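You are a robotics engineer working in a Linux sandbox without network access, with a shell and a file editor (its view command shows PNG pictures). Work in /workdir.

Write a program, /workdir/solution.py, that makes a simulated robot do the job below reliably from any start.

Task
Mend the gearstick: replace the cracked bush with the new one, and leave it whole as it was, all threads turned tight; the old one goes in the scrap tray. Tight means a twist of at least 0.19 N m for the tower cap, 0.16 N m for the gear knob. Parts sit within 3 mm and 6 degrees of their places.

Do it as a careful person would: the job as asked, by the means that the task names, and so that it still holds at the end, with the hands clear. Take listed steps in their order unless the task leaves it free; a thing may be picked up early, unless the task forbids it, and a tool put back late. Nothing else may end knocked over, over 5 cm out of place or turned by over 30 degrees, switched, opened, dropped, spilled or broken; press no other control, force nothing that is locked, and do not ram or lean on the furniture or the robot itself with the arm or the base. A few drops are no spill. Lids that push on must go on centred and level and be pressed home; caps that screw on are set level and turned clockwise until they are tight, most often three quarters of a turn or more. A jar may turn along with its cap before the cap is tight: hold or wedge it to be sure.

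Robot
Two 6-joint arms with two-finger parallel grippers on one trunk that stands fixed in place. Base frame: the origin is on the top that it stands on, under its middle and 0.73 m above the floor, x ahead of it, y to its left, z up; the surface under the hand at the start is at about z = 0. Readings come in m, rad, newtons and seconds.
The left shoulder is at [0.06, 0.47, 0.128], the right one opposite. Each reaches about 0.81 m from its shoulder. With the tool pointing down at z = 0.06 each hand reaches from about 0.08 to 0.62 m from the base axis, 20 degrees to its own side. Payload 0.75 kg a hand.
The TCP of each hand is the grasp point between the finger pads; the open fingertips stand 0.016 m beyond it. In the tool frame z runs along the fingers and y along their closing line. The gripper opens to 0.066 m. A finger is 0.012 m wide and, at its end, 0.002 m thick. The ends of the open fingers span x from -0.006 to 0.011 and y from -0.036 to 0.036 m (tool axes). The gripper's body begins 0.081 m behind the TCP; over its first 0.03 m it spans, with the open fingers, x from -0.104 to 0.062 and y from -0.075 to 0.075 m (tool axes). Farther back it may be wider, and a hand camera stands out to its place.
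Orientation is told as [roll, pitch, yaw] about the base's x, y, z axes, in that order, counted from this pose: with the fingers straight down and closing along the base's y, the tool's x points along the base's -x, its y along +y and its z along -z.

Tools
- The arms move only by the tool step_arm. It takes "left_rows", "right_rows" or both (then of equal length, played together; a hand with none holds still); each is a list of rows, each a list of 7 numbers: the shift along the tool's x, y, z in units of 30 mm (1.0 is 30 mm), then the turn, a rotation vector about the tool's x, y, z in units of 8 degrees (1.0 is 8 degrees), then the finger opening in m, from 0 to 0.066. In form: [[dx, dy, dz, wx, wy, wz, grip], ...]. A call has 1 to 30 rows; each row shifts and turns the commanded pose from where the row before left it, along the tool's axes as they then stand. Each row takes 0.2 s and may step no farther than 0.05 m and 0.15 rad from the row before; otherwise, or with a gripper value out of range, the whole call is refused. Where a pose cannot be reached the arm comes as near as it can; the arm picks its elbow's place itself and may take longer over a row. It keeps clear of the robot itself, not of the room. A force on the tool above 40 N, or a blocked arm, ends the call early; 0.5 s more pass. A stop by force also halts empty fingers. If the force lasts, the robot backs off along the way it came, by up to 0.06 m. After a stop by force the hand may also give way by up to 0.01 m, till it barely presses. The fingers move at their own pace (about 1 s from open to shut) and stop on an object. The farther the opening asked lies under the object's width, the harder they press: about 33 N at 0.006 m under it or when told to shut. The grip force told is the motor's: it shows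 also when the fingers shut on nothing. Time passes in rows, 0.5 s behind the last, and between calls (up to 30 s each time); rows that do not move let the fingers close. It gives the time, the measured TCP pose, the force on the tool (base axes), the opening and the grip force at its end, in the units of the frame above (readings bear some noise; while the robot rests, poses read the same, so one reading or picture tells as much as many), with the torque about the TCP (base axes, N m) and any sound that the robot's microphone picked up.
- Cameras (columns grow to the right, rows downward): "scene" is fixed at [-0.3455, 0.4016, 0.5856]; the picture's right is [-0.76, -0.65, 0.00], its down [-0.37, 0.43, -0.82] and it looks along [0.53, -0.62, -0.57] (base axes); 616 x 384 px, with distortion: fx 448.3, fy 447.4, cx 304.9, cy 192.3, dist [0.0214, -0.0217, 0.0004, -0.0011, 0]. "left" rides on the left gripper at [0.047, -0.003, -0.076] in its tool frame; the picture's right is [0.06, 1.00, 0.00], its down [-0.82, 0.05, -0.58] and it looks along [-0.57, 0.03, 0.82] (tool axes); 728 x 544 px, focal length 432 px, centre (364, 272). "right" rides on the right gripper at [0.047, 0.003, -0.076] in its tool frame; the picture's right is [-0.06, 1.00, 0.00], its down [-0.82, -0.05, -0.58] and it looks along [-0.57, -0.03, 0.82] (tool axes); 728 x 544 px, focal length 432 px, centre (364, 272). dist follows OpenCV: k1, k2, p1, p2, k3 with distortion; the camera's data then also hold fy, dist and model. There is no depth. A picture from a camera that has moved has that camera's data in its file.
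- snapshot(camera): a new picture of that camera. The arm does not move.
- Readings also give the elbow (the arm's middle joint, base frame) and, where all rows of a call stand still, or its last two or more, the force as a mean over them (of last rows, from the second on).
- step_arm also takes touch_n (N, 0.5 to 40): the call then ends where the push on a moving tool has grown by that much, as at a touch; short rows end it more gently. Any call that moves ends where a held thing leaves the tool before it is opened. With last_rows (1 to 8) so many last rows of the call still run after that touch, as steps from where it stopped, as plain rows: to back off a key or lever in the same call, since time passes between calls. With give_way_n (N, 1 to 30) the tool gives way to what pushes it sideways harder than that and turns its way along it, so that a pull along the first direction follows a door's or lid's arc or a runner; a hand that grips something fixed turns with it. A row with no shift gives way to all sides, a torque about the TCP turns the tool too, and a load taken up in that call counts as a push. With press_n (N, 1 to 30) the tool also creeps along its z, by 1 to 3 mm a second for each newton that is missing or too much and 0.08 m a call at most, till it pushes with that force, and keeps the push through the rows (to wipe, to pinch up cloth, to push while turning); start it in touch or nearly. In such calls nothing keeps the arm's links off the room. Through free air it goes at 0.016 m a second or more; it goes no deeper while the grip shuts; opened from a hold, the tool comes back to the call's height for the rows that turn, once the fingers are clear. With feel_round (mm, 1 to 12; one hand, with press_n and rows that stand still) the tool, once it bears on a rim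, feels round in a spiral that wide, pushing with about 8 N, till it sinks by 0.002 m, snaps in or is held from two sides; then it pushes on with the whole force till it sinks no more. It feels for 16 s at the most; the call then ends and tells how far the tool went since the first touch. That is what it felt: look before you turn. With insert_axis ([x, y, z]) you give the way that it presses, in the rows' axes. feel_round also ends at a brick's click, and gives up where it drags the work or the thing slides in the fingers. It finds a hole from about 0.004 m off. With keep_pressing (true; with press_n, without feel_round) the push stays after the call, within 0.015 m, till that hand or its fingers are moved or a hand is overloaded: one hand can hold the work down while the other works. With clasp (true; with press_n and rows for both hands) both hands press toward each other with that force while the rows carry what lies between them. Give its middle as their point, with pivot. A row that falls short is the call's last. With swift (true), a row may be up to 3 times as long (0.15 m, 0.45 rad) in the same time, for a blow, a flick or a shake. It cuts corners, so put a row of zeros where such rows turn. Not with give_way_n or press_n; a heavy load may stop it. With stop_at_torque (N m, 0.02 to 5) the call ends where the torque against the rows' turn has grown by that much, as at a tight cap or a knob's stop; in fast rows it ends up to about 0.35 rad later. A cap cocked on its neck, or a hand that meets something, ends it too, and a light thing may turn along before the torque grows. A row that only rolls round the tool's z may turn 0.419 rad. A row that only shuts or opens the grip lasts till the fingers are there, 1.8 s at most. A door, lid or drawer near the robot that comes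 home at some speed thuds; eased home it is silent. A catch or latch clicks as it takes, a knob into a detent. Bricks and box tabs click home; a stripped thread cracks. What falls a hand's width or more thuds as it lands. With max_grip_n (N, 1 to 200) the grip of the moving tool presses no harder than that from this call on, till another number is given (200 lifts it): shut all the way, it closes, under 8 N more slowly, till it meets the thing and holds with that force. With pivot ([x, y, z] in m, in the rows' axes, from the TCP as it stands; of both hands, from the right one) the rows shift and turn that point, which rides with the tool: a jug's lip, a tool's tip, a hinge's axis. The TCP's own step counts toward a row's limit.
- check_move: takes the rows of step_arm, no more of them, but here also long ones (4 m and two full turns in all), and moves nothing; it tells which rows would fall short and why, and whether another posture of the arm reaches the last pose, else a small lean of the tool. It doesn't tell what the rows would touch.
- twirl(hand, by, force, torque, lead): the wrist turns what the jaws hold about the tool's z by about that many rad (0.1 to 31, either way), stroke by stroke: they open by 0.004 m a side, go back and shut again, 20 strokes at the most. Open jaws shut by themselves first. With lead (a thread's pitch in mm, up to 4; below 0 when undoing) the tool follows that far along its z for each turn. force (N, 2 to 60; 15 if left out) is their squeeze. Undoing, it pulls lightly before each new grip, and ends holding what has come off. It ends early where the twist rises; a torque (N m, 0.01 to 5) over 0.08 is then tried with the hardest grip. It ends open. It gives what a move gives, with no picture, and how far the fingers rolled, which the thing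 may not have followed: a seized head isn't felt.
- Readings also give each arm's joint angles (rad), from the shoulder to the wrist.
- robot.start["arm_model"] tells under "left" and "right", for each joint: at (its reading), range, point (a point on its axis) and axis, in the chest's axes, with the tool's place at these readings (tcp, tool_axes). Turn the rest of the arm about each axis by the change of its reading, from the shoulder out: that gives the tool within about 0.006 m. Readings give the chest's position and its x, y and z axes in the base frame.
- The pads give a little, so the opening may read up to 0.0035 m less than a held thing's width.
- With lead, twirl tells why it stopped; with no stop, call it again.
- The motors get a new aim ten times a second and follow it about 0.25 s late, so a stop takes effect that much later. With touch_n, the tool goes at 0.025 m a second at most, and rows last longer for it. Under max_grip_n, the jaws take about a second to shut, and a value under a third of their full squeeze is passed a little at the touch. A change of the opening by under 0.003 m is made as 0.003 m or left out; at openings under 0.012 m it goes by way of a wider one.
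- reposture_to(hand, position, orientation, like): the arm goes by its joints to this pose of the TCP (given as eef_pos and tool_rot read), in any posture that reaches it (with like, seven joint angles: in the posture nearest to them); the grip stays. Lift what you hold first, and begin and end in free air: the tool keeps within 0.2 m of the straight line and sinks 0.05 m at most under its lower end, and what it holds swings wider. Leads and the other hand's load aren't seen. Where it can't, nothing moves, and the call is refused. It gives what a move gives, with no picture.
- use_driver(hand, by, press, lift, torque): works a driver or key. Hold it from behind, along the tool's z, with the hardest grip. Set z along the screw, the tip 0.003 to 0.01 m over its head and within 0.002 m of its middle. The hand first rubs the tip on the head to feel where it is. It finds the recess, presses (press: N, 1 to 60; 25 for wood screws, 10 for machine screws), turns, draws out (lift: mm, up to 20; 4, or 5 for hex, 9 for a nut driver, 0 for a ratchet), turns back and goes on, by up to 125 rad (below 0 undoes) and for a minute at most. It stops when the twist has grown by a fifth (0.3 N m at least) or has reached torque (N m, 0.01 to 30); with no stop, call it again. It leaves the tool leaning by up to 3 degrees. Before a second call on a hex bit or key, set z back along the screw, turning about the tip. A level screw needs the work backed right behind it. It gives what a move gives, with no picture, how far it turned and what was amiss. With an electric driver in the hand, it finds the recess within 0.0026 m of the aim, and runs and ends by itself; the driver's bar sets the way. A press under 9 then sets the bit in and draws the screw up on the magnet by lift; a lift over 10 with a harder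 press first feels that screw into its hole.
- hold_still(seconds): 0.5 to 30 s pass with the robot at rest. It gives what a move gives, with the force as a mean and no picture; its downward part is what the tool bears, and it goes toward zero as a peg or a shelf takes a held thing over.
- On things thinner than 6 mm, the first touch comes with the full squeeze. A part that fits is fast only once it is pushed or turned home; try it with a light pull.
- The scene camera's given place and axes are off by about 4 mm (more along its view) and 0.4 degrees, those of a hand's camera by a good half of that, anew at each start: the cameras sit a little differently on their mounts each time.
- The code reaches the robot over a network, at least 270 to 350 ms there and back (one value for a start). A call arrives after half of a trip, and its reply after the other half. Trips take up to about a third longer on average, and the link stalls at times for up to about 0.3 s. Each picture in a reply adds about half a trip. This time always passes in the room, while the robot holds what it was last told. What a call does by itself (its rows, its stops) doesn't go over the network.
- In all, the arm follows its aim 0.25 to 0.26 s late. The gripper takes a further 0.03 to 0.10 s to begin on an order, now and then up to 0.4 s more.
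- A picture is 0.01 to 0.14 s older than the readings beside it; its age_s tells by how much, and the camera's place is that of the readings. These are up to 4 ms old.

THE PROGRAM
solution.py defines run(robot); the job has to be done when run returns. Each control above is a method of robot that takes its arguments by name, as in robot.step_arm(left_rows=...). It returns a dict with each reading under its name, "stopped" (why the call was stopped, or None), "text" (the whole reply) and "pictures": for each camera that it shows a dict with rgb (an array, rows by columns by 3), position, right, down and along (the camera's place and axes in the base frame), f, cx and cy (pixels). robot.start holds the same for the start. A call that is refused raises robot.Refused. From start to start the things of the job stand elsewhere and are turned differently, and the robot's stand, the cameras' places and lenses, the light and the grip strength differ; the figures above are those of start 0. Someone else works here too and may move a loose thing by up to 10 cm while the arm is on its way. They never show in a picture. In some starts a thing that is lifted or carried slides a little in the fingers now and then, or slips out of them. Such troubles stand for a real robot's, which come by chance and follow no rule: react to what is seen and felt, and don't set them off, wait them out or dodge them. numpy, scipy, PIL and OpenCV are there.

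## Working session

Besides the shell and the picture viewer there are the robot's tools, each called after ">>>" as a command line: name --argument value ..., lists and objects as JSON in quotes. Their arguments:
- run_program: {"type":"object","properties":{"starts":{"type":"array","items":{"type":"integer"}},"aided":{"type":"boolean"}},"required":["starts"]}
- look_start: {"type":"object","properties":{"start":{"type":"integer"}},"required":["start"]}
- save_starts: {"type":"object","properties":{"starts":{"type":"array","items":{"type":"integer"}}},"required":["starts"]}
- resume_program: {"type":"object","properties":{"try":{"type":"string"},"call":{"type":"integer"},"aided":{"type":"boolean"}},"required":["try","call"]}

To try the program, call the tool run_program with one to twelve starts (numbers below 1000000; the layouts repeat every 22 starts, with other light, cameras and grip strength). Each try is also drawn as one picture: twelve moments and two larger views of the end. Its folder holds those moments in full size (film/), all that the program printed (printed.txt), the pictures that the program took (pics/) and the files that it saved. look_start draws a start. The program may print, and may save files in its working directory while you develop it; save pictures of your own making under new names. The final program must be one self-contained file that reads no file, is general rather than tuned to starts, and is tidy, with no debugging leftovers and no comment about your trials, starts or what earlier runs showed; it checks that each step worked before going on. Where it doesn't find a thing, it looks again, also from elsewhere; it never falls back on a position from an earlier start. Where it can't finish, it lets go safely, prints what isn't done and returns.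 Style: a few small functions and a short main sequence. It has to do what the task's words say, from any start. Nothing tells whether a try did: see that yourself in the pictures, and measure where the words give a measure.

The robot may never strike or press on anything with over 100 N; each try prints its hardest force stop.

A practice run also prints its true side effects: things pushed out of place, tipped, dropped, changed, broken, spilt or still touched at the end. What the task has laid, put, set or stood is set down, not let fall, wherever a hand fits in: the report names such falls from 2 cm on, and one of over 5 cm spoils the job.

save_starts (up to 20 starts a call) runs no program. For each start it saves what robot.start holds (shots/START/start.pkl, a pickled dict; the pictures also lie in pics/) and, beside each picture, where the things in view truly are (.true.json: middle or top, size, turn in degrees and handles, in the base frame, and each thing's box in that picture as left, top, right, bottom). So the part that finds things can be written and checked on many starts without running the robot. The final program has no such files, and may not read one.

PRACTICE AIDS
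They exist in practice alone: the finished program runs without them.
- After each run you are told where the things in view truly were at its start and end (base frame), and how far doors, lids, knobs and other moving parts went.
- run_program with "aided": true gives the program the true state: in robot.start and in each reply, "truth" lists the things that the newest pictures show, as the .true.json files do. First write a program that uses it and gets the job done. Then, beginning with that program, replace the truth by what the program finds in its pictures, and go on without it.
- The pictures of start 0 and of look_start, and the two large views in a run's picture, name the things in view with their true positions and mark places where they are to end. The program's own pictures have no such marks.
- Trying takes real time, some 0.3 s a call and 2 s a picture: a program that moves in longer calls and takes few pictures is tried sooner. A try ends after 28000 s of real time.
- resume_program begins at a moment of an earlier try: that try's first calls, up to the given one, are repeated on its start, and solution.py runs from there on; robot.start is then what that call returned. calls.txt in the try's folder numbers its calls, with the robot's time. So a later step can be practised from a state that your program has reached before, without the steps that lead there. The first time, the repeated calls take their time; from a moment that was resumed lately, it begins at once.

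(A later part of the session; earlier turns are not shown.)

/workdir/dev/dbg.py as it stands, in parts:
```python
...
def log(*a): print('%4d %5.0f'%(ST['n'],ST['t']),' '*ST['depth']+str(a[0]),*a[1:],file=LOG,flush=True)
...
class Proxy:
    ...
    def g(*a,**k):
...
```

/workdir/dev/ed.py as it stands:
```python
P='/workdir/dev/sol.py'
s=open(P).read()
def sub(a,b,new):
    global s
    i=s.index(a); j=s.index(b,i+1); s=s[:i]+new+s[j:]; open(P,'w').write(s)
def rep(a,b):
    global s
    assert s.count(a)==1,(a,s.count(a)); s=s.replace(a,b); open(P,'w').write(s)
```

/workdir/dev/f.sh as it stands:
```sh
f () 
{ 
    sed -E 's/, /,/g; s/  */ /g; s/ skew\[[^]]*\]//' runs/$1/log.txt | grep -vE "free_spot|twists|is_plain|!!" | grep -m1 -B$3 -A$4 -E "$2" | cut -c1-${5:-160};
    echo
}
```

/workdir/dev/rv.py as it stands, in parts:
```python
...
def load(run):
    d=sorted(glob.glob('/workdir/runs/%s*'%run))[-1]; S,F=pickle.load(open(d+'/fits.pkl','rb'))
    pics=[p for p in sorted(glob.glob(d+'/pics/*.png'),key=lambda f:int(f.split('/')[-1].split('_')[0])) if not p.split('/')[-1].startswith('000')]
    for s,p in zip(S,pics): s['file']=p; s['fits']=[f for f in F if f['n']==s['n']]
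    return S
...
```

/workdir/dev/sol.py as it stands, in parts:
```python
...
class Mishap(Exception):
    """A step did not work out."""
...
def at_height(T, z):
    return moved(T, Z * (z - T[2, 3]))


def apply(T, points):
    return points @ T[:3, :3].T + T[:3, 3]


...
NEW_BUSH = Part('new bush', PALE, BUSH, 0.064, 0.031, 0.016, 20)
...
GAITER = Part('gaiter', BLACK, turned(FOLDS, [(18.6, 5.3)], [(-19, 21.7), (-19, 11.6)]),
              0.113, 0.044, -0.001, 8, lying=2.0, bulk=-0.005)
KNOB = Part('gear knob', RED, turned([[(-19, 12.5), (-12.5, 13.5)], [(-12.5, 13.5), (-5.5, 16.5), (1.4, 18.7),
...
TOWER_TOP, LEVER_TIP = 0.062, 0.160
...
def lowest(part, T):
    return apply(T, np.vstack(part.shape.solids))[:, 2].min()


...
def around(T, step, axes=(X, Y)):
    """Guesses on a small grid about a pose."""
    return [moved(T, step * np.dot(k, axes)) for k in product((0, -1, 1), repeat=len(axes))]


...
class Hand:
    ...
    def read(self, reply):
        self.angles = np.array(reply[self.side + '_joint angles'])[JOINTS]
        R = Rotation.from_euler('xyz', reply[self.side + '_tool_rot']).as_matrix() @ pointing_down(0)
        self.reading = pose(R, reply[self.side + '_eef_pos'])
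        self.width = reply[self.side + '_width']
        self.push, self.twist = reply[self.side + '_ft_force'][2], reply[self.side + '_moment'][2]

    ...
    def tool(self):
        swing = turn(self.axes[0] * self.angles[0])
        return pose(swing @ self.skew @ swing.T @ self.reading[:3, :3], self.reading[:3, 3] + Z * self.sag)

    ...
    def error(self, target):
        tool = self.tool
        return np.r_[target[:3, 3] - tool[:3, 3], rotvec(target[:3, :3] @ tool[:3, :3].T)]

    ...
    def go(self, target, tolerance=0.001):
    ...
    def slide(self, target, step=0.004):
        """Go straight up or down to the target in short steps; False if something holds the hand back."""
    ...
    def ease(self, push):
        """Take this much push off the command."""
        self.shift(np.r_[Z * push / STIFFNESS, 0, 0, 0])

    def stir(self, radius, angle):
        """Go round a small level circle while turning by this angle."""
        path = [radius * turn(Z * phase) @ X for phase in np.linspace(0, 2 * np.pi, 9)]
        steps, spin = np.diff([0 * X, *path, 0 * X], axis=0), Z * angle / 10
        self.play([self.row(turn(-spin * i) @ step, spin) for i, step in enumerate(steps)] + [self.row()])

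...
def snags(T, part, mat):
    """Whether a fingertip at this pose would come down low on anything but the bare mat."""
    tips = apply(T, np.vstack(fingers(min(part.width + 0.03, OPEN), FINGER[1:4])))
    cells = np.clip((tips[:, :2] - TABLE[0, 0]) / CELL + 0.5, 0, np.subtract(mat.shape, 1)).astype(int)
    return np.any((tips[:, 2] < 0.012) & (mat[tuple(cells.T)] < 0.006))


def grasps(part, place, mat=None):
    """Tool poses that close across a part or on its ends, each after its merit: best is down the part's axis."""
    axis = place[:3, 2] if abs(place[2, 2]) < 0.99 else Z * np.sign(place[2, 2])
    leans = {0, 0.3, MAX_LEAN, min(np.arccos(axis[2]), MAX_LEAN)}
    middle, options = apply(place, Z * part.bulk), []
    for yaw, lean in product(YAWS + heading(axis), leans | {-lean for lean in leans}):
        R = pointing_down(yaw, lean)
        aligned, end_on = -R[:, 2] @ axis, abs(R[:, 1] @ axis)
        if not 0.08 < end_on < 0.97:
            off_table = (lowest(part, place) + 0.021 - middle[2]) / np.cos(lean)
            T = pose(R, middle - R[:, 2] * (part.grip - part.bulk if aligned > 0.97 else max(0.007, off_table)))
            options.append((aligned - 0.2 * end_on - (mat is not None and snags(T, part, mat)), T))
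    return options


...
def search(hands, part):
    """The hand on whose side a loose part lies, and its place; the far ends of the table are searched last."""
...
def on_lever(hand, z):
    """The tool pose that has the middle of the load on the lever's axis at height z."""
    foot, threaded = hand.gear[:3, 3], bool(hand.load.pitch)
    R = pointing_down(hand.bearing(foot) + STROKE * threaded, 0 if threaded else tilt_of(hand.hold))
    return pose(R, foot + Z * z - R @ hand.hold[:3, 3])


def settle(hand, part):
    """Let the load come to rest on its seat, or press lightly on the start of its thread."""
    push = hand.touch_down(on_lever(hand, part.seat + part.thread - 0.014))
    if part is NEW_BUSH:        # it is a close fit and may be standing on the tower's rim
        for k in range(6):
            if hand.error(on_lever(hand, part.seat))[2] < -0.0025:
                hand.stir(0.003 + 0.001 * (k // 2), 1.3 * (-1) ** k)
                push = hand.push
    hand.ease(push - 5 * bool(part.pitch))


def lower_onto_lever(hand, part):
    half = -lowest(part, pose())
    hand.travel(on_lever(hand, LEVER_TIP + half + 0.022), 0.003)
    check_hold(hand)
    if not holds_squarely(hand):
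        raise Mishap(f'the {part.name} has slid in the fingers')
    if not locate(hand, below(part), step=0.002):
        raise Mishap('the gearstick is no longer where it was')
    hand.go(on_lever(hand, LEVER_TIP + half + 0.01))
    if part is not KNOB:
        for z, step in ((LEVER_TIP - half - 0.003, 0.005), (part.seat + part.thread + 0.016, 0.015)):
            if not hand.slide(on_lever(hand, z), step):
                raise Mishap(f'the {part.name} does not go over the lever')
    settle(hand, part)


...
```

```bash
cd /workdir; . dev/f.sh; f 051_start226 "MISHAP the gaiter is not on" 24 0 170 | grep -E "check_hold|slide|touch_down|height_on|MISHAP"; f 051_start220 "MISHAP the right" 14 12 150
```

```text
 687 1045 check_hold [0.1 -0.1 -0.5] tilt0.2 sc0.94 c0.95 l p[171.1 105.9 57.3] w36.1 Fz-5 Mz0.02 q7 1.35 
 691 1054 check_hold [0.1 -0.1 -0.5] tilt0.1 sc0.93 c0.95 l p[174.6 -19.2 197.8] w36.1 Fz5 Mz0.07 q7 0.08 
 707 1076 slide True to 138 l p[174.8 -18.4 136.6] w43.2 Fz3 Mz-0.11 q7 0.09 | 188.2/5w36 182.9/2w36 175.8/3w36 168.3/3w40 163.5/3w43 160.0/3w43 151.4/2w43 146.9/3w43 143
 708 1077 slide True to 129 l p[176.4 -16.8 127.5] w43.2 Fz4 Mz0.08 q7 0.08 | 127.5/4w43
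 712 1083 touch_down 5 to 99 l p[177.4 -17.6 116.9] w43.2 Fz9 Mz0.07 q7 0.08 | 122.8/0w43 118.8/4w43 117.5/3w43 116.9/9w43
 718 1090 height_on_lever gaiter 5.3 sc0.84 c0.96 
 724 1100 height_on_lever gaiter 5.1 sc0.77 c0.95 
 740 1123 slide True to 220 l p[176.2 -16.9 220.2] w38.0 F
 741 1123 check_hold [2.3 -0.2 -3.2] tilt6.9 sc0.52 c0.96 l p[176.2 -16.9 220.2] w38.0 Fz-6 Mz0.12 q7 0.08 
 754 1144 touch_down 8 to -4 l p[179.0 111.3 21.7] w38.0 Fz11 Mz-0.08 q7 -1.39 | 44.5/4w38 41.0/4w38 37.7/3w38 34.1/4w38 31.0/2w38 27.6/3w38 24.7/5w38 22.8/7w38 21.7/11w3
 758 1149 MISHAP the gaiter is not on its seat
 646 953 check_hold [0.6 0.1 1.4] tilt-0.8 sc0.86 c0.96 l p[237.3 113.9 58.6] w35.4 Fz-6 Mz0.10 q7 0.32 
 646 953 lower_onto_lever gaiter left
 649 961 MISHAP stopped in row 2 (left hand): the held thing left the tool; the commanded pose is now the measured one
 649 961 let_go left
 653 968 put_on gaiter
 655 970 locate sc0.78 g[180.9 -13.0] yaw1.2 sag-1.2 
 655 970 height_on_lever gaiter None sc0.18 
 658 974 find_part gaiter None 
 661 981 find_part gaiter [98.6 -68.8 22.5] ax[2.3 1.6 87.2] 
 661 981 pick_up gaiter right
 663 984 choose wrist-40 lean-17 short0
 669 998 find_part gaiter [90.2 -71.1 20.1] ax[0.8 -0.2 89.2] 
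 670 998 choose wrist139 lean0 short0
 676 1014 find_part gaiter [93.4 -68.6 20.5] ax[-0.0 0.4 89.6] 
 679 1022 MISHAP the right hand has met something
 679 1022 put_on gaiter
 685 1036 locate sc0.79 c0.95 g[181.2 -12.7] yaw1.3 sag-1.2 
 685 1036 height_on_lever gaiter None sc0.19 
 688 1041 find_part gaiter None 
 691 1048 find_part gaiter [98.7 -68.5 22.3] ax[1.5 1.9 87.6] 
 691 1048 pick_up gaiter right
 693 1051 choose wrist-40 lean-17 short0
 701 1067 find_part gaiter [90.9 -71.1 19.8] ax[0.6 -0.2 89.3] 
 702 1067 choose wrist-41 lean-17 short0
 704 1071 find_part gaiter [91.0 -71.1 20.5] ax[0.7 -0.3 89.3] 
 713 1088 grasp r p[88.5 -72.5 24.4] w32.6 Fz0 Mz-0.09 q7 1.13
 715 1089 check_hold [-1.7 -0.0 4.8] tilt-16.5 sc0.82 c0.97 r p[87.9 -72.1 60.5] w32.6 Fz-6 Mz-0.03 q7 1.08 
```

```bash
cd /workdir; cat > /tmp/g1.py <<'E'
import re,glob,numpy as np
rows=[]
for d in sorted(glob.glob('runs/04[34]*')+glob.glob('runs/051*')):
    L=open(d+'/log.txt').read().split('\n'); last=None;g=None
    for l in L:
        m=re.search(r'find_part gaiter \[(\S+) (\S+) (\S+)\] ax\[\S+ \S+ (\S+)\]',l)
        if m: last=list(map(float,m.groups()))
        m=re.search(r'grasp . p\[(\S+) (\S+) (\S+)\] w(\S+)',l)
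        if m: g=list(map(float,m.groups()))
        m=re.search(r'check_hold \[(\S+) \S+ (\S+)\] tilt(\S+) .* w(\S+)',l)
        if m and last and last[3]>80: rows.append((last[2],g[2]-last[2],g[3],*map(float,m.groups())))
        if m: last=None
for r in sorted(rows,key=lambda r:r[1]): print('z%.0f dz%.1f w%.0f | x%.0f z%.1f t%.0f w%.0f'%r,end=' ;; ')
for name,thr in (('gaiter',0),('spring',0)):
    print('\n',name,end=' ')
    for d in sorted(glob.glob('runs/04[34]*')+glob.glob('runs/051*')):
        t=open(d+'/log.txt').read()
        for m in re.finditer(r'lower_onto_lever %s.*\n(?:.*\n){1,5}?.*touch_down \d+ to (\d+) . p\[\S+ \S+ (\S+)\]'%name,t): print('%.1f'%(float(m[2])-float(m[1])-14),end=' ')
E
python3 /tmp/g1.py; grep -n "put_on tower cap" runs/051_start231/log.txt; grep -A3 "put_on tower cap" runs/051_start231/log.txt | grep height_on | cut -c1-70; grep -c stir runs/051_start231/log.txt
```

```text
z20 dz-3.9 w36 | x-0 z-2.8 t0 w36 ;; z22 dz-3.8 w36 | x-1 z-2.8 t-0 w36 ;; z28 dz-3.3 w36 | x-2 z-1.9 t-0 w36 ;; z21 dz-3.2 w36 | x-1 z-2.0 t-1 w36 ;; z20 dz-3.0 w36 | x-1 z-1.8 t-0 w36 ;; z22 dz-3.0 w36 | x1 z-2.1 t-1 w36 ;; z22 dz-2.9 w35 | x0 z-2.3 t0 w35 ;; z24 dz-2.9 w36 | x-2 z-1.9 t0 w36 ;; z29 dz-2.9 w36 | x-2 z-2.1 t-1 w36 ;; z23 dz-2.8 w36 | x-1 z-2.0 t0 w36 ;; z28 dz-2.8 w36 | x-4 z-1.8 t-0 w36 ;; z19 dz-2.8 w35 | x-2 z-2.3 t-1 w35 ;; z29 dz-2.8 w36 | x-2 z-2.3 t-0 w36 ;; z21 dz-2.7 w36 | x-1 z-1.8 t-0 w36 ;; z21 dz-2.7 w36 | x-1 z-1.8 t-0 w36 ;; z21 dz-2.6 w36 | x-1 z-1.5 t-0 w36 ;; z19 dz-2.5 w36 | x-0 z-1.6 t-0 w36 ;; z21 dz-2.4 w36 | x-1 z-1.6 t-0 w36 ;; z29 dz-2.2 w36 | x-1 z-1.3 t-0 w36 ;; z20 dz-2.2 w36 | x-3 z-1.2 t0 w36 ;; z20 dz-2.1 w36 | x-2 z-1.2 t-0 w36 ;; z31 dz-2.0 w36 | x-1 z-0.5 t-0 w36 ;; z21 dz-2.0 w36 | x-2 z-1.3 t-0 w36 ;; z20 dz-1.8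 w36 | x-2 z-0.4 t-0 w36 ;; z18 dz-1.7 w36 | x-2 z-1.0 t-1 w36 ;; z21 dz-1.7 w36 | x-1 z-1.1 t0 w36 ;; z22 dz-1.7 w36 | x-0 z-0.7 t-0 w36 ;; z20 dz-1.3 w36 | x0 z-0.5 t0 w36 ;; z22 dz-1.3 w36 | x-1 z-0.6 t0 w36 ;; z20 dz-1.2 w36 | x-1 z-0.6 t-1 w36 ;; z20 dz-1.1 w36 | x-1 z0.0 t0 w36 ;; z22 dz-1.1 w36 | x-1 z0.2 t-0 w36 ;; z21 dz-1.1 w35 | x-0 z-0.1 t-1 w35 ;; z20 dz-0.7 w36 | x-0 z0.2 t-1 w36 ;; z27 dz-0.5 w37 | x-1 z0.9 t16 w37 ;; z19 dz-0.4 w36 | x-1 z0.2 t-1 w36 ;; z21 dz-0.3 w36 | x-1 z0.7 t-0 w36 ;; z26 dz0.4 w36 | x-2 z7.9 t17 w32 ;; z26 dz0.4 w36 | x-3 z5.9 t17 w32 ;; z21 dz0.6 w35 | x1 z1.4 t-1 w35 ;; z21 dz1.2 w36 | x-0 z6.1 t-0 w32 ;; z27 dz2.3 w32 | x3 z4.0 t16 w32 ;; z20 dz3.9 w33 | x-2 z4.8 t-16 w33 ;; 
 gaiter -1.1 -0.2 -1.4 -1.3 -1.5 -1.5 -1.1 0.6 -1.5 0.7 -2.5 2.4 -0.1 3.6 4.3 -3.4 -1.1 -1.5 -3.7 -0.1 -0.3 -1.0 -1.3 0.1 -1.4 0.1 -1.0 -1.2 3.9 -0.3 -2.0 0.5 -0.3 0.6 3.8 
 spring -2.6 -2.0 -3.3 -1.9 -3.6 -3.2 -2.9 -1.0 -4.4 -1.7 -2.0 -5.4 -0.2 -3.9 -8.1 -3.2 -2.0 -5.0 -1.5 -3.2 -5.2 -0.4 -2.2 -2.4 -1.9 -3.1 -1.4 -7.4 -1.6 -1.7 -1.9 -5.3 -1.2 -2.5 132: 446   708 put_on tower cap
157: 512   815 put_on tower cap
194: 624   990 put_on tower cap
 447   708  height_on_lever tower cap None sc0.27 
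 515   819  height_on_lever tower cap None sc0.29 
 627   994  height_on_lever tower cap None sc0.29 
1
```

```bash
cd /workdir/dev; PYTHONPATH=. python3 - <<'E'
from ed import *
rep('''    middle, options = apply(place, Z * part.bulk), []
''','''    middle, options = apply(place, Z * part.bulk), []
    on_mat = mat is not None and lowest(part, place) < 0.006
''')
rep("(mat is not None and snags(T, part, mat))","(on_mat and snags(T, part, mat))")
rep("0.113, 0.044, -0.001, 8,","0.113, 0.044, -0.002, 8,")
sub("    if part is NEW_BUSH:        # it is a close fit","    hand.ease(push - 5",'''    for k in range(0 if part.pitch else 6):
        if hand.error(on_lever(hand, part.seat))[2] < -0.0025:      # it stands on the rim of its seat
            hand.stir(0.003 + 0.001 * (k // 2), 1.3 * (-1) ** k)
            push = hand.push
''')
E
cd ..; dev/V 051_start231 447 472 579 -c 3 -s 0.62 -z 400;  grep -A32 "624   990 put_on" runs/051_start231/log.txt | sed -E 's/, /,/g; s/  */ /g' | grep -E "locate|check_hold|slide" | cut -c1-210; grep -E "locate" runs/051_start231/log.txt | sed -E 's/  */ /g' | head -5
```

```text
 627 994 locate sc0.83 g[179.4 36.8] yaw1.8 skew[1.5 1.8 -2.3] sag-6.4 
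 628 994 locate sc0.82 g[179.3 37.0] yaw1.7 skew[1.5 1.8 -2.3] sag-6.4 
 644 1024 check_hold [-1.2 0.1 11.2] tilt0.1 sc0.81 c0.49 l p[51.5 144.9 71.7] w51.6 Fz-6 Mz-0.03 q7 -0.23 
 649 1037 check_hold [-1.1 0.1 11.2] tilt-0.3 sc0.77 c0.81 l p[180.2 34.5 216.0] w51.6 Fz3 Mz-0.11 q7 2.88 
 650 1037 locate sc0.64 g[177.0 37.6] yaw1.9 skew[1.5 1.8 -2.3] sag-7.2 
 662 1055 slide True to 146 l p[176.1 36.4 147.3] w51.6 Fz1 Mz0.08 q7 2.88 | 197.3/1 195.7/2 190.3/3 184.5/3 180.0/3 174.6/2 169.3/2 164.3/3 158.7/2 154.0/2 147.3/1
 665 1059 slide True to 111 l p[177.1 35.8 109.0] w51.6 Fz2 Mz-0.11 q7 2.87 | 131.4/1 118.3/3 109.0/2
 678 1078 slide True to 107 l p[179.2 34.9 107.5] w51.6 Fz-5 Mz-0.06 q7 -2.81 | 96.5/-4 96.9/-4 99.3/-6 101.7/-5 107.5/-5
 691 1100 slide False to 103 l p[176.6 34.1 91.2] w51.8 Fz-2 Mz-0.08 q7 -2.81 | 91.1/-10 91.2/-14
 794 1228 locate sc0.79 g[175.6 40.5] yaw-0.6 skew[1.5 1.8 -2.3] sag-6.6 
 10 16 locate sc0.80 g[174.4 35.8] yaw1.0 skew[-0.6 2.4 0.0] sag-0.6 
 12 19 locate sc0.79 g[176.7 35.1] yaw1.2 skew[-0.5 1.9 0.0] sag-5.2 
 23 38 locate sc0.76 g[185.5 36.8] yaw3.6 skew[1.3 2.7 -0.0] sag-1.9 
 25 42 locate sc0.80 g[179.1 35.1] yaw3.1 skew[1.5 1.8 -0.0] sag-7.0 
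 31 51 locate sc0.78 g[178.8 34.5] yaw1.0 skew[1.5 1.8 -2.3] sag-5.9 
```

View /workdir/pics/m.png

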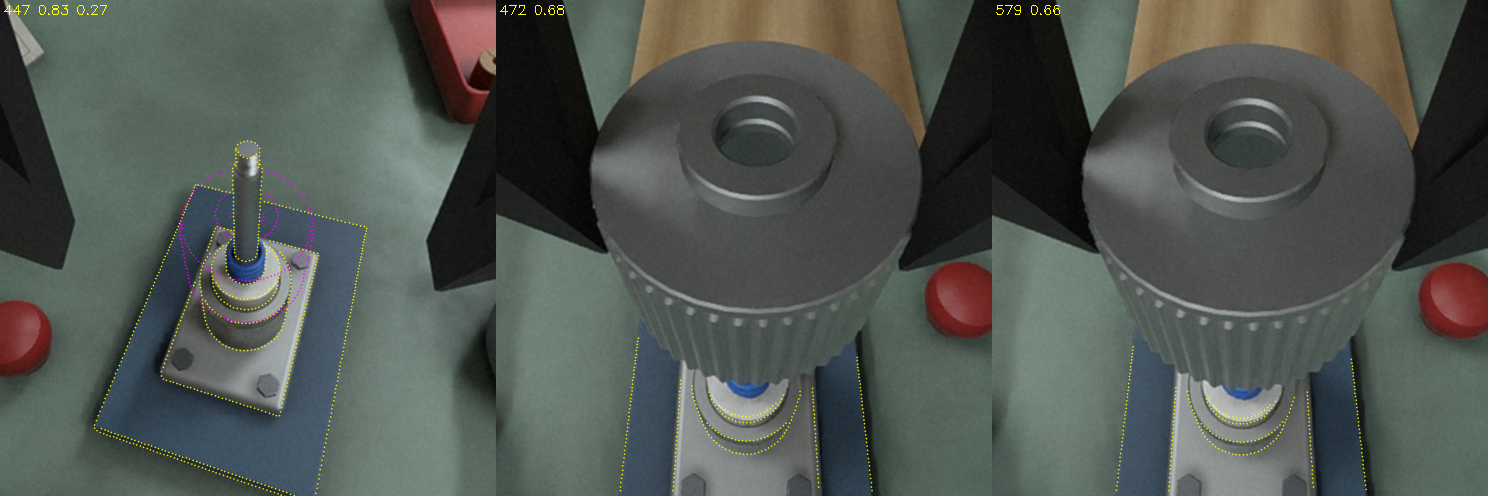

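```bash
cd /workdir/dev; PYTHONPATH=. python3 - <<'E'
from ed import *
rep('''        for z, step in ((LEVER_TIP - half - 0.003, 0.005), (part.seat + part.thread + 0.016, 0.015)):
            if not hand.slide(on_lever(hand, z), step):
                raise Mishap(f'the {part.name} does not go over the lever')
''','''        slip_over(hand, LEVER_TIP - half - 0.003, 0.005)
        slip_over(hand, part.seat + part.thread + 0.016, 0.015)
''')
rep('''def settle(hand, part):''','''def slip_over(hand, z, step):
    """Lower the load over the lever to height z, trying a little to each side where it is held up."""
    for attempt, target in enumerate(around(on_lever(hand, z), 0.0025)):
        if attempt:
            hand.go(at_height(target, hand.tool[2, 3] + 0.003))
        if hand.slide(target, step):
            return
    raise Mishap(f'the {hand.load.name} does not go over the lever')


def settle(hand, part):''')
rep("for attempt, target in enumerate(around(on_lever(hand, z), 0.0025)):\n        if attempt:","for k, target in enumerate(around(on_lever(hand, z), 0.0025)):\n        if k:")
E
cd ..; dev/mk; sed -n '/^def settle/,/^def start_thread/p' dev/sol.py
```

```text
def settle(hand, part):
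    """Let the load come to rest on its seat, or press lightly on the start of its thread."""
    push = hand.touch_down(on_lever(hand, part.seat + part.thread - 0.014))
    for k in range(0 if part.pitch else 6):
        if hand.error(on_lever(hand, part.seat))[2] < -0.0025:      # it stands on the rim of its seat
            hand.stir(0.003 + 0.001 * (k // 2), 1.3 * (-1) ** k)
            push = hand.push
    hand.ease(push - 5 * bool(part.pitch))


def lower_onto_lever(hand, part):
    half = -lowest(part, pose())
    hand.travel(on_lever(hand, LEVER_TIP + half + 0.022), 0.003)
    check_hold(hand)
    if not holds_squarely(hand):
        raise Mishap(f'the {part.name} has slid in the fingers')
    if not locate(hand, below(part), step=0.002):
        raise Mishap('the gearstick is no longer where it was')
    hand.go(on_lever(hand, LEVER_TIP + half + 0.01))
    if part is not KNOB:
        slip_over(hand, LEVER_TIP - half - 0.003, 0.005)
        slip_over(hand, part.seat + part.thread + 0.016, 0.015)
    settle(hand, part)


def start_thread(hand, part):
```

>>> run_program --starts '[231,232,233,234,235,236,237,238,239,240,241,242]'

```text
start 231: the program ran to its end; ended at 1481 s after 989 calls; force stops 0; side effects: none; picture: runs/052_start231/film.png
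truly, at the start (base frame, m): gearstick middle [0.18, 0.035, 0.031], turned -90.0 degrees; gear lever rod middle [0.18, 0.035, 0.093], turned -90.0 degrees; new bush middle [0.045, 0.147, 0.01], turned 35.0 degrees; lever gaiter middle [0.18, 0.035, 0.113], turned -90.0 degrees; tower cap middle [0.18, 0.035, 0.077], turned -90.0 degrees; gear knob middle [0.18, 0.035, 0.169], turned -90.0 degrees; scrap tray top [0.055, -0.24, 0.004], turned 110.0 degrees; gearstick leaflet middle [0.55, 0.048, 0.133], turned -106.0 degrees; spare parts board middle [0.195, 0.254, 0.005], turned -89.0 degrees; scrap tray middle [0.055, -0.24, 0.018], turned -70.0 degrees; yellow test lead middle [0.353, -0.43, 0.003]; yellow plug middle [0.509, -0.41, 0.007], turned 90.0 degrees; blue test lead middle [0.353, -0.49, 0.003]
truly, at the end (base frame, m): gearstick middle [0.179, 0.04, 0.031], turned -91.0 degrees; gear lever rod middle [0.179, 0.04, 0.093], turned -93.0 degrees; lever gaiter middle [0.178, 0.04, 0.113], turned -159.0 degrees; tower cap middle [0.179, 0.04, 0.077], turned -4.0 degrees; gear knob middle [0.179, 0.04, 0.169], turned -72.0 degrees; cracked bush middle [0.056, -0.207, 0.014], turned -74.0 degrees; scrap tray top [0.055, -0.24, 0.004], turned 110.0 degrees; yellow test lead middle [0.353, -0.43, 0.003]; spare parts board middle [0.195, 0.254, 0.005], turned -89.0 degrees; blue test lead middle [0.353, -0.49, 0.003]; red test lead middle [0.353, 0.5, 0.003]; yellow plug middle [0.509, -0.41, 0.007], turned 90.0 degrees; green test lead middle [0.353, 0.56, 0.003]; yellow plug middle [0.509, -0.45, 0.007], turned 90.0 degrees; blue plug middle [0.509, -0.47, 0.007], turned 90.0 degrees; scrap tray middle [0.055, -0.24, 0.018], turned -70.0 degrees
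Trouble (put on the new bush): the new bush is not as it was seen
The gearstick is mended.

start 232: the program ran to its end; ended at 1416 s after 979 calls; force stops 0; side effects: none; picture: runs/052_start232/film.png
truly, at the start (base frame, m): gearstick middle [0.13, -0.015, 0.031], turned -90.0 degrees; new bush middle [0.054, 0.243, 0.019], turned 148.0 degrees; lever gaiter middle [0.13, -0.015, 0.113], turned -90.0 degrees; tower cap middle [0.13, -0.015, 0.077], turned -90.0 degrees; gear knob middle [0.13, -0.015, 0.169], turned -90.0 degrees; scrap tray top [0.153, -0.304, 0.004], turned 129.0 degrees; yellow plug middle [0.459, -0.46, 0.007], turned 90.0 degrees; red plug middle [0.459, 0.47, 0.007], turned 90.0 degrees; yellow plug middle [0.459, -0.5, 0.007], turned 90.0 degrees; green plug middle [0.459, 0.49, 0.007], turned 90.0 degrees; red plug middle [0.459, 0.43, 0.007], turned 90.0 degrees; blue plug middle [0.459, -0.52, 0.007], turned 90.0 degrees; green plug middle [0.459, 0.53, 0.007], turned 90.0 degrees; yellow test lead middle [0.303, -0.48, 0.003]; white plug middle [0.459, 0.55, 0.007], turned 90.0 degrees; red test lead middle [0.303, 0.45, 0.003]
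truly, at the end (base frame, m): gearstick middle [0.13, -0.015, 0.031], turned -90.0 degrees; gear lever rod middle [0.13, -0.015, 0.093], turned -92.0 degrees; lever gaiter middle [0.13, -0.015, 0.113], turned -87.0 degrees; tower cap middle [0.13, -0.015, 0.077], turned 119.0 degrees; gear knob middle [0.13, -0.015, 0.169], turned 27.0 degrees; cracked bush middle [0.137, -0.272, 0.014], turned -111.0 degrees; scrap tray top [0.153, -0.304, 0.004], turned 129.0 degrees; red test lead middle [0.303, 0.45, 0.003]; scrap tray middle [0.153, -0.304, 0.018], turned -51.0 degrees; yellow test lead middle [0.303, -0.48, 0.003]; spare parts board middle [0.137, 0.239, 0.005], turned -89.0 degrees; green test lead middle [0.303, 0.51, 0.003]; red plug middle [0.459, 0.43, 0.007], turned 90.0 degrees; red plug middle [0.459, 0.47, 0.007], turned 90.0 degrees; yellow plug middle [0.459, -0.46, 0.007], turned 90.0 degrees; gearstick leaflet middle [0.496, -0.123, 0.133], turned -88.0 degrees
The gearstick is mended.

start 233: the program ran to its end; ended at 225 s after 129 calls; force stops 0; side effects: none; picture: runs/052_start233/film.png
truly, at the start (base frame, m): gearstick middle [0.13, -0.015, 0.031], turned -90.0 degrees; gear lever rod middle [0.13, -0.015, 0.093], turned -90.0 degrees; new bush middle [0.086, 0.247, 0.019], turned 1.0 degrees; lever gaiter middle [0.13, -0.015, 0.113], turned -90.0 degrees; tower cap middle [0.13, -0.015, 0.077], turned -90.0 degrees; gear knob middle [0.13, -0.015, 0.169], turned -90.0 degrees; scrap tray top [0.167, -0.27, 0.004], turned 121.0 degrees; red plug middle [0.459, 0.47, 0.007], turned 90.0 degrees; green plug middle [0.459, 0.49, 0.007], turned 90.0 degrees; red plug middle [0.459, 0.43, 0.007], turned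 90.0 degrees; green plug middle [0.459, 0.53, 0.007], turned 90.0 degrees; white plug middle [0.459, 0.55, 0.007], turned 90.0 degrees; red test lead middle [0.303, 0.45, 0.003]; green test lead middle [0.303, 0.51, 0.003]; white plug middle [0.459, 0.59, 0.007], turned 90.0 degrees; white test lead middle [0.303, 0.57, 0.003]
truly, at the end (base frame, m): gearstick middle [0.13, -0.015, 0.031], turned -90.0 degrees; gear lever rod middle [0.13, -0.015, 0.093], turned -90.0 degrees; new bush middle [0.086, 0.247, 0.019], turned 1.0 degrees; lever gaiter middle [0.13, -0.015, 0.113], turned -90.0 degrees; tower cap middle [0.13, -0.015, 0.077], turned -90.0 degrees; gear knob middle [0.13, -0.015, 0.169], turned -90.0 degrees; scrap tray top [0.167, -0.27, 0.004], turned 121.0 degrees; red test lead middle [0.303, 0.45, 0.003]; scrap tray middle [0.167, -0.27, 0.018], turned -59.0 degrees; yellow test lead middle [0.303, -0.48, 0.003]; green test lead middle [0.303, 0.51, 0.003]; red plug middle [0.459, 0.43, 0.007], turned 90.0 degrees; red plug middle [0.459, 0.47, 0.007], turned 90.0 degrees; yellow plug middle [0.459, -0.46, 0.007], turned 90.0 degrees; blue test lead middle [0.303, -0.54, 0.003]; green plug middle [0.459, 0.49, 0.007], turned 90.0 degrees
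Trouble (calibrate the left hand): the gearstick cannot be made out
Trouble (calibrate the left hand): the gearstick is not to be seen
Trouble (calibrate the left hand): the gearstick is not to be seen
Trouble (calibrate the left hand): the gearstick cannot be made out
Trouble (calibrate the left hand): the gearstick cannot be made out
Trouble (calibrate the left hand): the gearstick cannot be made out
Trouble (calibrate the left hand): the gearstick cannot be made out
Trouble (calibrate the left hand): the gearstick cannot be made out
Not done: calibrate the left hand, take off the gear knob, take off the gaiter, take off the tower cap, take off the spring, scrap the cracked bush, put on the new bush, put on the spring, put on the tower cap, put on the gaiter, put on the gear knob

start 234: the program ran to its end; ended at 1390 s after 938 calls; force stops 0; side effects: none; picture: runs/052_start234/film.png
truly, at the start (base frame, m): gearstick middle [0.18, 0.035, 0.031], turned -90.0 degrees; gear lever rod middle [0.18, 0.035, 0.093], turned -90.0 degrees; new bush middle [0.115, 0.246, 0.019], turned 53.0 degrees; lever gaiter middle [0.18, 0.035, 0.113], turned -90.0 degrees; tower cap middle [0.18, 0.035, 0.077], turned -90.0 degrees; gear knob middle [0.18, 0.035, 0.169], turned -90.0 degrees; scrap tray top [0.167, -0.182, 0.004], turned 53.0 degrees; scrap tray middle [0.167, -0.182, 0.018], turned -127.0 degrees; gearstick leaflet middle [0.538, 0.133, 0.133], turned -91.0 degrees; yellow test lead middle [0.353, -0.43, 0.003]; spare parts board middle [0.086, 0.25, 0.005], turned -74.0 degrees; yellow plug middle [0.509, -0.41, 0.007], turned 90.0 degrees; yellow plug middle [0.509, -0.45, 0.007], turned 90.0 degrees; blue plug middle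 [0.509, -0.47, 0.007], turned 90.0 degrees; red test lead middle [0.353, 0.5, 0.003]
truly, at the end (base frame, m): gearstick middle [0.179, 0.038, 0.031], turned -90.0 degrees; gear lever rod middle [0.179, 0.038, 0.093], turned -92.0 degrees; lever gaiter middle [0.179, 0.038, 0.113], turned -88.0 degrees; tower cap middle [0.179, 0.038, 0.077], turned 148.0 degrees; gear knob middle [0.179, 0.038, 0.169], turned 28.0 degrees; cracked bush middle [0.181, -0.18, 0.014], turned -109.0 degrees; scrap tray top [0.167, -0.182, 0.004], turned 53.0 degrees; yellow test lead middle [0.353, -0.43, 0.003]; scrap tray middle [0.167, -0.182, 0.018], turned -127.0 degrees; blue test lead middle [0.353, -0.49, 0.003]; red test lead middle [0.353, 0.5, 0.003]; spare parts board middle [0.086, 0.25, 0.005], turned -74.0 degrees; yellow plug middle [0.509, -0.41, 0.007], turned 90.0 degrees; green test lead middle [0.353, 0.56, 0.003]; yellow plug middle [0.509, -0.45, 0.007], turned 90.0 degrees; gearstick leaflet middle [0.538, 0.133, 0.133], turned -91.0 degrees
The gearstick is mended.

start 235: the program ran to its end; ended at 1264 s after 914 calls; force stops 0; side effects: none; picture: runs/052_start235/film.png
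truly, at the start (base frame, m): gearstick middle [0.18, 0.035, 0.031], turned -90.0 degrees; gear lever rod middle [0.18, 0.035, 0.093], turned -90.0 degrees; new bush middle [0.108, 0.23, 0.019], turned -143.0 degrees; lever gaiter middle [0.18, 0.035, 0.113], turned -90.0 degrees; tower cap middle [0.18, 0.035, 0.077], turned -90.0 degrees; gear knob middle [0.18, 0.035, 0.169], turned -90.0 degrees; scrap tray top [0.129, -0.215, 0.004], turned 97.0 degrees; gearstick leaflet middle [0.541, 0.11, 0.133], turned -78.0 degrees; scrap tray middle [0.129, -0.215, 0.018], turned -83.0 degrees; spare parts board middle [0.117, 0.251, 0.005], turned -90.0 degrees; yellow test lead middle [0.353, -0.43, 0.003]; red test lead middle [0.353, 0.5, 0.003]; blue test lead middle [0.353, -0.49, 0.003]; red plug middle [0.509, 0.48, 0.007], turned 90.0 degrees
truly, at the end (base frame, m): gearstick middle [0.182, 0.04, 0.031], turned -87.0 degrees; gear lever rod middle [0.182, 0.04, 0.093], turned -88.0 degrees; lever gaiter middle [0.182, 0.04, 0.113], turned -85.0 degrees; tower cap middle [0.182, 0.04, 0.077], turned 140.0 degrees; gear knob middle [0.182, 0.04, 0.169], turned -67.0 degrees; cracked bush middle [0.123, -0.197, 0.014], turned -94.0 degrees; scrap tray top [0.129, -0.215, 0.004], turned 97.0 degrees; yellow test lead middle [0.353, -0.43, 0.003]; blue test lead middle [0.353, -0.49, 0.003]; red test lead middle [0.353, 0.5, 0.003]; scrap tray middle [0.129, -0.215, 0.018], turned -83.0 degrees; spare parts board middle [0.117, 0.251, 0.005], turned -90.0 degrees; yellow plug middle [0.509, -0.41, 0.007], turned 90.0 degrees; green test lead middle [0.353, 0.56, 0.003]; yellow plug middle [0.509, -0.45, 0.007], turned 90.0 degrees; blue plug middle [0.509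, -0.47, 0.007], turned 90.0 degrees
The gearstick is mended.

start 236: the program ran to its end; ended at 1233 s after 611 calls; force stops 0; side effects: gl gaiter is still touched; picture: runs/052_start236/film.png
truly, at the start (base frame, m): gearstick middle [0.13, -0.015, 0.031], turned -90.0 degrees; gear lever rod middle [0.13, -0.015, 0.093], turned -90.0 degrees; new bush middle [0.142, 0.161, 0.019], turned -159.0 degrees; lever gaiter middle [0.13, -0.015, 0.113], turned -90.0 degrees; tower cap middle [0.13, -0.015, 0.077], turned -90.0 degrees; gear knob middle [0.13, -0.015, 0.169], turned -90.0 degrees; scrap tray top [0.162, -0.195, 0.004], turned 101.0 degrees; gearstick leaflet middle [0.504, 0.042, 0.133], turned -107.0 degrees; scrap tray middle [0.162, -0.195, 0.018], turned -79.0 degrees; yellow test lead middle [0.303, -0.48, 0.003]; blue test lead middle [0.303, -0.54, 0.003]; blue plug middle [0.459, -0.52, 0.007], turned 90.0 degrees; spare parts board middle [0.07, 0.226, 0.005], turned -64.0 degrees; blue plug middle [0.459, -0.56, 0.007], turned 90.0 degrees; red plug middle [0.459, 0.43, 0.007], turned 90.0 degrees; red test lead middle [0.303, 0.45, 0.003]
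truly, at the end (base frame, m): gearstick middle [0.13, -0.015, 0.031], turned -90.0 degrees; gear lever rod middle [0.13, -0.015, 0.093], turned -88.0 degrees; new bush middle [0.142, 0.161, 0.019], turned -159.0 degrees; lever gaiter middle [0.064, 0.017, 0.031], turned -60.0 degrees; tower cap middle [0.13, -0.015, 0.077], turned -90.0 degrees; gear knob middle [0.24, 0.037, 0.019], turned -112.0 degrees; scrap tray top [0.162, -0.195, 0.004], turned 101.0 degrees; red test lead middle [0.303, 0.45, 0.003]; yellow test lead middle [0.303, -0.48, 0.003]; scrap tray middle [0.162, -0.195, 0.018], turned -79.0 degrees; green test lead middle [0.303, 0.51, 0.003]; red plug middle [0.459, 0.43, 0.007], turned 90.0 degrees; yellow plug middle [0.459, -0.46, 0.007], turned 90.0 degrees; red plug middle [0.459, 0.47, 0.007], turned 90.0 degrees; blue test lead middle [0.303, -0.54, 0.003]; green plug middle [0.459, 0.49, 0.007], turned 90.0 degrees
Trouble (take off the gaiter): stopped in row 6 (left hand): the held thing left the tool; the commanded pose is now the measured one
Trouble (take off the gaiter): the gaiter is not to be seen
Trouble (take off the gaiter): the gaiter is not to be seen
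Trouble (take off the gaiter): the gaiter is not to be seen
Trouble (take off the gaiter): the gaiter is not to be seen
Trouble (take off the gaiter): the gaiter is not to be seen
Trouble (take off the gaiter): the gaiter is not to be seen
Trouble (take off the gaiter): the gaiter is not to be seen
Not done: take off the gaiter, take off the tower cap, take off the spring, scrap the cracked bush, put on the new bush, put on the spring, put on the tower cap, put on the gaiter, put on the gear knob

start 237: the program ran to its end; ended at 1302 s after 946 calls; force stops 0; side effects: none; picture: runs/052_start237/film.png
truly, at the start (base frame, m): gearstick middle [0.18, 0.035, 0.031], turned -90.0 degrees; gear lever rod middle [0.18, 0.035, 0.093], turned -90.0 degrees; new bush middle [0.136, 0.225, 0.019], turned -45.0 degrees; lever gaiter middle [0.18, 0.035, 0.113], turned -90.0 degrees; tower cap middle [0.18, 0.035, 0.077], turned -90.0 degrees; gear knob middle [0.18, 0.035, 0.169], turned -90.0 degrees; scrap tray top [0.187, -0.178, 0.004], turned 62.0 degrees; gearstick leaflet middle [0.544, 0.071, 0.133], turned -111.0 degrees; spare parts board middle [0.212, 0.264, 0.005], turned -114.0 degrees; scrap tray middle [0.187, -0.178, 0.018], turned -118.0 degrees; yellow test lead middle [0.353, -0.43, 0.003]; yellow plug middle [0.509, -0.41, 0.007], turned 90.0 degrees; red test lead middle [0.353, 0.5, 0.003]; blue test lead middle [0.353, -0.49, 0.003]; red plug middle [0.509, 0.48, 0.007], turned 90.0 degrees; yellow plug middle [0.509, -0.45, 0.007], turned 90.0 degrees
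truly, at the end (base frame, m): gearstick middle [0.179, 0.037, 0.031], turned -90.0 degrees; gear lever rod middle [0.179, 0.037, 0.093], turned -92.0 degrees; lever gaiter middle [0.179, 0.037, 0.113], turned -94.0 degrees; tower cap middle [0.179, 0.037, 0.077], turned 92.0 degrees; gear knob middle [0.179, 0.037, 0.169], turned -35.0 degrees; cracked bush middle [0.198, -0.169, 0.014], turned -108.0 degrees; scrap tray top [0.187, -0.178, 0.004], turned 62.0 degrees; spare parts board middle [0.212, 0.264, 0.005], turned -114.0 degrees; yellow test lead middle [0.353, -0.43, 0.003]; blue test lead middle [0.353, -0.49, 0.003]; scrap tray middle [0.187, -0.178, 0.018], turned -118.0 degrees; red test lead middle [0.353, 0.5, 0.003]; yellow plug middle [0.509, -0.41, 0.007], turned 90.0 degrees; green test lead middle [0.353, 0.56, 0.003]; yellow plug middle [0.509, -0.45, 0.007], turned 90.0 degrees; blue plug middle [0.509, -0.47, 0.007], turned 90.0 degrees
Trouble (take off the tower cap): stopped in row 2 (left hand): the held thing left the tool; the commanded pose is now the measured one
The gearstick is mended.

start 238: the program ran to its end; ended at 1365 s after 961 calls; force stops 0; side effects: none; picture: runs/052_start238/film.png
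truly, at the start (base frame, m): gearstick middle [0.18, 0.035, 0.031], turned -90.0 degrees; gear lever rod middle [0.18, 0.035, 0.093], turned -90.0 degrees; new bush middle [0.164, 0.25, 0.019], turned -163.0 degrees; lever gaiter middle [0.18, 0.035, 0.113], turned -90.0 degrees; tower cap middle [0.18, 0.035, 0.077], turned -90.0 degrees; gear knob middle [0.18, 0.035, 0.169], turned -90.0 degrees; scrap tray top [0.081, -0.245, 0.004], turned 90.0 degrees; gearstick leaflet middle [0.53, 0.084, 0.133], turned -72.0 degrees; spare parts board middle [0.216, 0.276, 0.005], turned -60.0 degrees; scrap tray middle [0.081, -0.245, 0.018], turned -90.0 degrees; yellow test lead middle [0.353, -0.43, 0.003]; yellow plug middle [0.509, -0.41, 0.007], turned 90.0 degrees; blue test lead middle [0.353, -0.49, 0.003]; yellow plug middle [0.509, -0.45, 0.007], turned 90.0 degrees; blue plug middle [0.509, -0.47, 0.007], turned 90.0 degrees
truly, at the end (base frame, m): gearstick middle [0.182, 0.044, 0.031], turned -86.0 degrees; gear lever rod middle [0.182, 0.044, 0.093], turned -87.0 degrees; lever gaiter middle [0.182, 0.044, 0.113], turned -85.0 degrees; tower cap middle [0.182, 0.044, 0.077], turned 58.0 degrees; gear knob middle [0.182, 0.044, 0.169], turned -48.0 degrees; cracked bush middle [0.091, -0.219, 0.014], turned -72.0 degrees; scrap tray top [0.081, -0.245, 0.004], turned 90.0 degrees; spare parts board middle [0.216, 0.276, 0.005], turned -60.0 degrees; yellow test lead middle [0.353, -0.43, 0.003]; blue test lead middle [0.353, -0.49, 0.003]; scrap tray middle [0.081, -0.245, 0.018], turned -90.0 degrees; yellow plug middle [0.509, -0.41, 0.007], turned 90.0 degrees; yellow plug middle [0.509, -0.45, 0.007], turned 90.0 degrees; blue plug middle [0.509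, -0.47, 0.007], turned 90.0 degrees; blue plug middle [0.509, -0.51, 0.007], turned 90.0 degrees; gearstick leaflet middle [0.53, 0.084, 0.133], turned -72.0 degrees
Trouble (put on the new bush): the new bush is not as it was seen
The gearstick is mended.

start 239: the program ran to its end; ended at 1383 s after 979 calls; force stops 0; side effects: none; picture: runs/052_start239/film.png
truly, at the start (base frame, m): gearstick middle [0.13, -0.015, 0.031], turned -90.0 degrees; new bush middle [0.019, 0.123, 0.016], turned 79.0 degrees; lever gaiter middle [0.13, -0.015, 0.113], turned -90.0 degrees; tower cap middle [0.13, -0.015, 0.077], turned -90.0 degrees; gear knob middle [0.13, -0.015, 0.169], turned -90.0 degrees; scrap tray top [0.026, -0.211, 0.004], turned 88.0 degrees; gearstick leaflet middle [0.503, 0.071, 0.133], turned -87.0 degrees; spare parts board middle [0.094, 0.236, 0.005], turned -81.0 degrees; yellow test lead middle [0.303, -0.48, 0.003]; yellow plug middle [0.459, -0.5, 0.007], turned 90.0 degrees; blue test lead middle [0.303, -0.54, 0.003]; scrap tray middle [0.026, -0.211, 0.018], turned -92.0 degrees; blue plug middle [0.459, -0.52, 0.007], turned 90.0 degrees; blue plug middle [0.459, -0.56, 0.007], turned 90.0 degrees
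truly, at the end (base frame, m): gearstick middle [0.13, -0.011, 0.031], turned -89.0 degrees; gear lever rod middle [0.13, -0.011, 0.093], turned -91.0 degrees; lever gaiter middle [0.13, -0.011, 0.113], turned -75.0 degrees; tower cap middle [0.13, -0.011, 0.077], turned 138.0 degrees; gear knob middle [0.13, -0.011, 0.169], turned 26.0 degrees; cracked bush middle [0.025, -0.181, 0.014], turned -80.0 degrees; scrap tray top [0.026, -0.211, 0.004], turned 88.0 degrees; red test lead middle [0.303, 0.45, 0.003]; yellow test lead middle [0.303, -0.48, 0.003]; green test lead middle [0.303, 0.51, 0.003]; red plug middle [0.459, 0.43, 0.007], turned 90.0 degrees; red plug middle [0.459, 0.47, 0.007], turned 90.0 degrees; yellow plug middle [0.459, -0.46, 0.007], turned 90.0 degrees; green plug middle [0.459, 0.49, 0.007], turned 90.0 degrees; blue test lead middle [0.303, -0.54, 0.003]; spare parts board middle [0.095, 0.236, 0.005], turned -81.0 degrees
The gearstick is mended.

start 240: the program ran to its end; ended at 1445 s after 1039 calls; force stops 0; side effects: none; picture: runs/052_start240/film.png
truly, at the start (base frame, m): gearstick middle [0.13, -0.015, 0.031], turned -90.0 degrees; new bush middle [0.114, 0.227, 0.019], turned 158.0 degrees; lever gaiter middle [0.13, -0.015, 0.113], turned -90.0 degrees; tower cap middle [0.13, -0.015, 0.077], turned -90.0 degrees; gear knob middle [0.13, -0.015, 0.169], turned -90.0 degrees; gearstick leaflet middle [0.487, -0.057, 0.133], turned -71.0 degrees; yellow test lead middle [0.303, -0.48, 0.003]; scrap tray middle [0.099, -0.231, 0.018], turned -118.0 degrees; yellow plug middle [0.459, -0.46, 0.007], turned 90.0 degrees; yellow plug middle [0.459, -0.5, 0.007], turned 90.0 degrees; blue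 test lead middle [0.303, -0.54, 0.003]; blue plug middle [0.459, -0.52, 0.007], turned 90.0 degrees; spare parts board middle [0.069, 0.244, 0.005], turned -93.0 degrees; blue plug middle [0.459, -0.56, 0.007], turned 90.0 degrees
truly, at the end (base frame, m): gearstick middle [0.13, -0.014, 0.031], turned -90.0 degrees; gear lever rod middle [0.13, -0.014, 0.093], turned -92.0 degrees; lever gaiter middle [0.13, -0.014, 0.113], turned -90.0 degrees; tower cap middle [0.13, -0.014, 0.077], turned -156.0 degrees; gear knob middle [0.13, -0.014, 0.169], turned 25.0 degrees; cracked bush middle [0.11, -0.201, 0.014], turned -95.0 degrees; scrap tray top [0.099, -0.231, 0.004], turned 62.0 degrees; red test lead middle [0.303, 0.45, 0.003]; yellow test lead middle [0.303, -0.48, 0.003]; green test lead middle [0.303, 0.51, 0.003]; red plug middle [0.459, 0.43, 0.007], turned 90.0 degrees; yellow plug middle [0.459, -0.46, 0.007], turned 90.0 degrees; scrap tray middle [0.099, -0.231, 0.018], turned -118.0 degrees; red plug middle [0.459, 0.47, 0.007], turned 90.0 degrees; blue test lead middle [0.303, -0.54, 0.003]; green plug middle [0.459, 0.49, 0.007], turned 90.0 degrees
Trouble (put on the spring): the spring is not on its seat
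The gearstick is mended.

start 241: the program ran to its end; ended at 1296 s after 913 calls; force stops 0; side effects: none; picture: runs/052_start241/film.png
truly, at the start (base frame, m): gearstick middle [0.18, 0.035, 0.031], turned -90.0 degrees; gear lever rod middle [0.18, 0.035, 0.093], turned -90.0 degrees; new bush middle [0.177, 0.195, 0.019], turned -112.0 degrees; lever gaiter middle [0.18, 0.035, 0.113], turned -90.0 degrees; tower cap middle [0.18, 0.035, 0.077], turned -90.0 degrees; gear knob middle [0.18, 0.035, 0.169], turned -90.0 degrees; scrap tray top [0.198, -0.151, 0.004], turned 80.0 degrees; gearstick leaflet middle [0.528, -0.04, 0.133], turned -92.0 degrees; scrap tray middle [0.198, -0.151, 0.018], turned -100.0 degrees; spare parts board middle [0.128, 0.261, 0.005], turned -87.0 degrees; yellow test lead middle [0.353, -0.43, 0.003]; yellow plug middle [0.509, -0.41, 0.007], turned 90.0 degrees; blue test lead middle [0.353, -0.49, 0.003]; yellow plug middle [0.509, -0.45, 0.007], turned 90.0 degrees; blue plug middle [0.509, -0.47, 0.007], turned 90.0 degrees; red test lead middle [0.353, 0.5, 0.003]
truly, at the end (base frame, m): gearstick middle [0.18, 0.035, 0.031], turned -90.0 degrees; gear lever rod middle [0.18, 0.035, 0.093], turned -92.0 degrees; lever gaiter middle [0.18, 0.035, 0.113], turned -88.0 degrees; tower cap middle [0.18, 0.035, 0.077], turned 138.0 degrees; gear knob middle [0.18, 0.035, 0.169], turned 26.0 degrees; cracked bush middle [0.2, -0.142, 0.014], turned -108.0 degrees; scrap tray top [0.198, -0.151, 0.004], turned 80.0 degrees; yellow test lead middle [0.353, -0.43, 0.003]; spare parts board middle [0.128, 0.261, 0.005], turned -87.0 degrees; blue test lead middle [0.353, -0.49, 0.003]; scrap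 tray middle [0.198, -0.151, 0.018], turned -100.0 degrees; yellow plug middle [0.509, -0.41, 0.007], turned 90.0 degrees; yellow plug middle [0.509, -0.45, 0.007], turned 90.0 degrees; blue plug middle [0.509, -0.47, 0.007], turned 90.0 degrees; blue plug middle [0.509, -0.51, 0.007], turned 90.0 degrees; gearstick leaflet middle [0.528, -0.04, 0.133], turned -92.0 degrees
The gearstick is mended.

start 242: the program ran to its end; ended at 1396 s after 941 calls; force stops 0; side effects: none; picture: runs/052_start242/film.png
truly, at the start (base frame, m): gearstick middle [0.18, -0.015, 0.031], turned -90.0 degrees; new bush middle [0.116, 0.21, 0.019], turned -60.0 degrees; lever gaiter middle [0.18, -0.015, 0.113], turned -90.0 degrees; tower cap middle [0.18, -0.015, 0.077], turned -90.0 degrees; gear knob middle [0.18, -0.015, 0.169], turned -90.0 degrees; scrap tray top [0.156, -0.307, 0.004], turned 64.0 degrees; red test lead middle [0.353, 0.45, 0.003]; yellow test lead middle [0.353, -0.48, 0.003]; green test lead middle [0.353, 0.51, 0.003]; blue test lead middle [0.353, -0.54, 0.003]; red plug middle [0.509, 0.47, 0.007], turned 90.0 degrees; green plug middle [0.509, 0.49, 0.007], turned 90.0 degrees; yellow plug middle [0.509, -0.46, 0.007], turned 90.0 degrees; white test lead middle [0.353, 0.57, 0.003]; yellow plug middle [0.509, -0.5, 0.007], turned 90.0 degrees; red plug middle [0.509, 0.43, 0.007], turned 90.0 degrees
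truly, at the end (base frame, m): gearstick middle [0.18, -0.012, 0.031], turned -89.0 degrees; gear lever rod middle [0.18, -0.012, 0.093], turned -90.0 degrees; lever gaiter middle [0.18, -0.011, 0.113], turned -92.0 degrees; tower cap middle [0.18, -0.012, 0.077], turned 143.0 degrees; gear knob middle [0.18, -0.012, 0.169], turned 22.0 degrees; cracked bush middle [0.17, -0.282, 0.014], turned -106.0 degrees; scrap tray top [0.156, -0.307, 0.004], turned 64.0 degrees; scrap tray middle [0.156, -0.307, 0.018], turned -116.0 degrees; red test lead middle [0.353, 0.45, 0.003]; spare parts board middle [0.176, 0.254, 0.005], turned -69.0 degrees; yellow test lead middle [0.353, -0.48, 0.003]; blue test lead middle [0.353, -0.54, 0.003]; yellow plug middle [0.509, -0.46, 0.007], turned 90.0 degrees; yellow plug middle [0.509, -0.5, 0.007], turned 90.0 degrees; blue plug middle [0.509, -0.52, 0.007], turned 90.0 degrees; gearstick leaflet middle [0.549, -0.11, 0.133], turned -78.0 degrees
The gearstick is mended.
```

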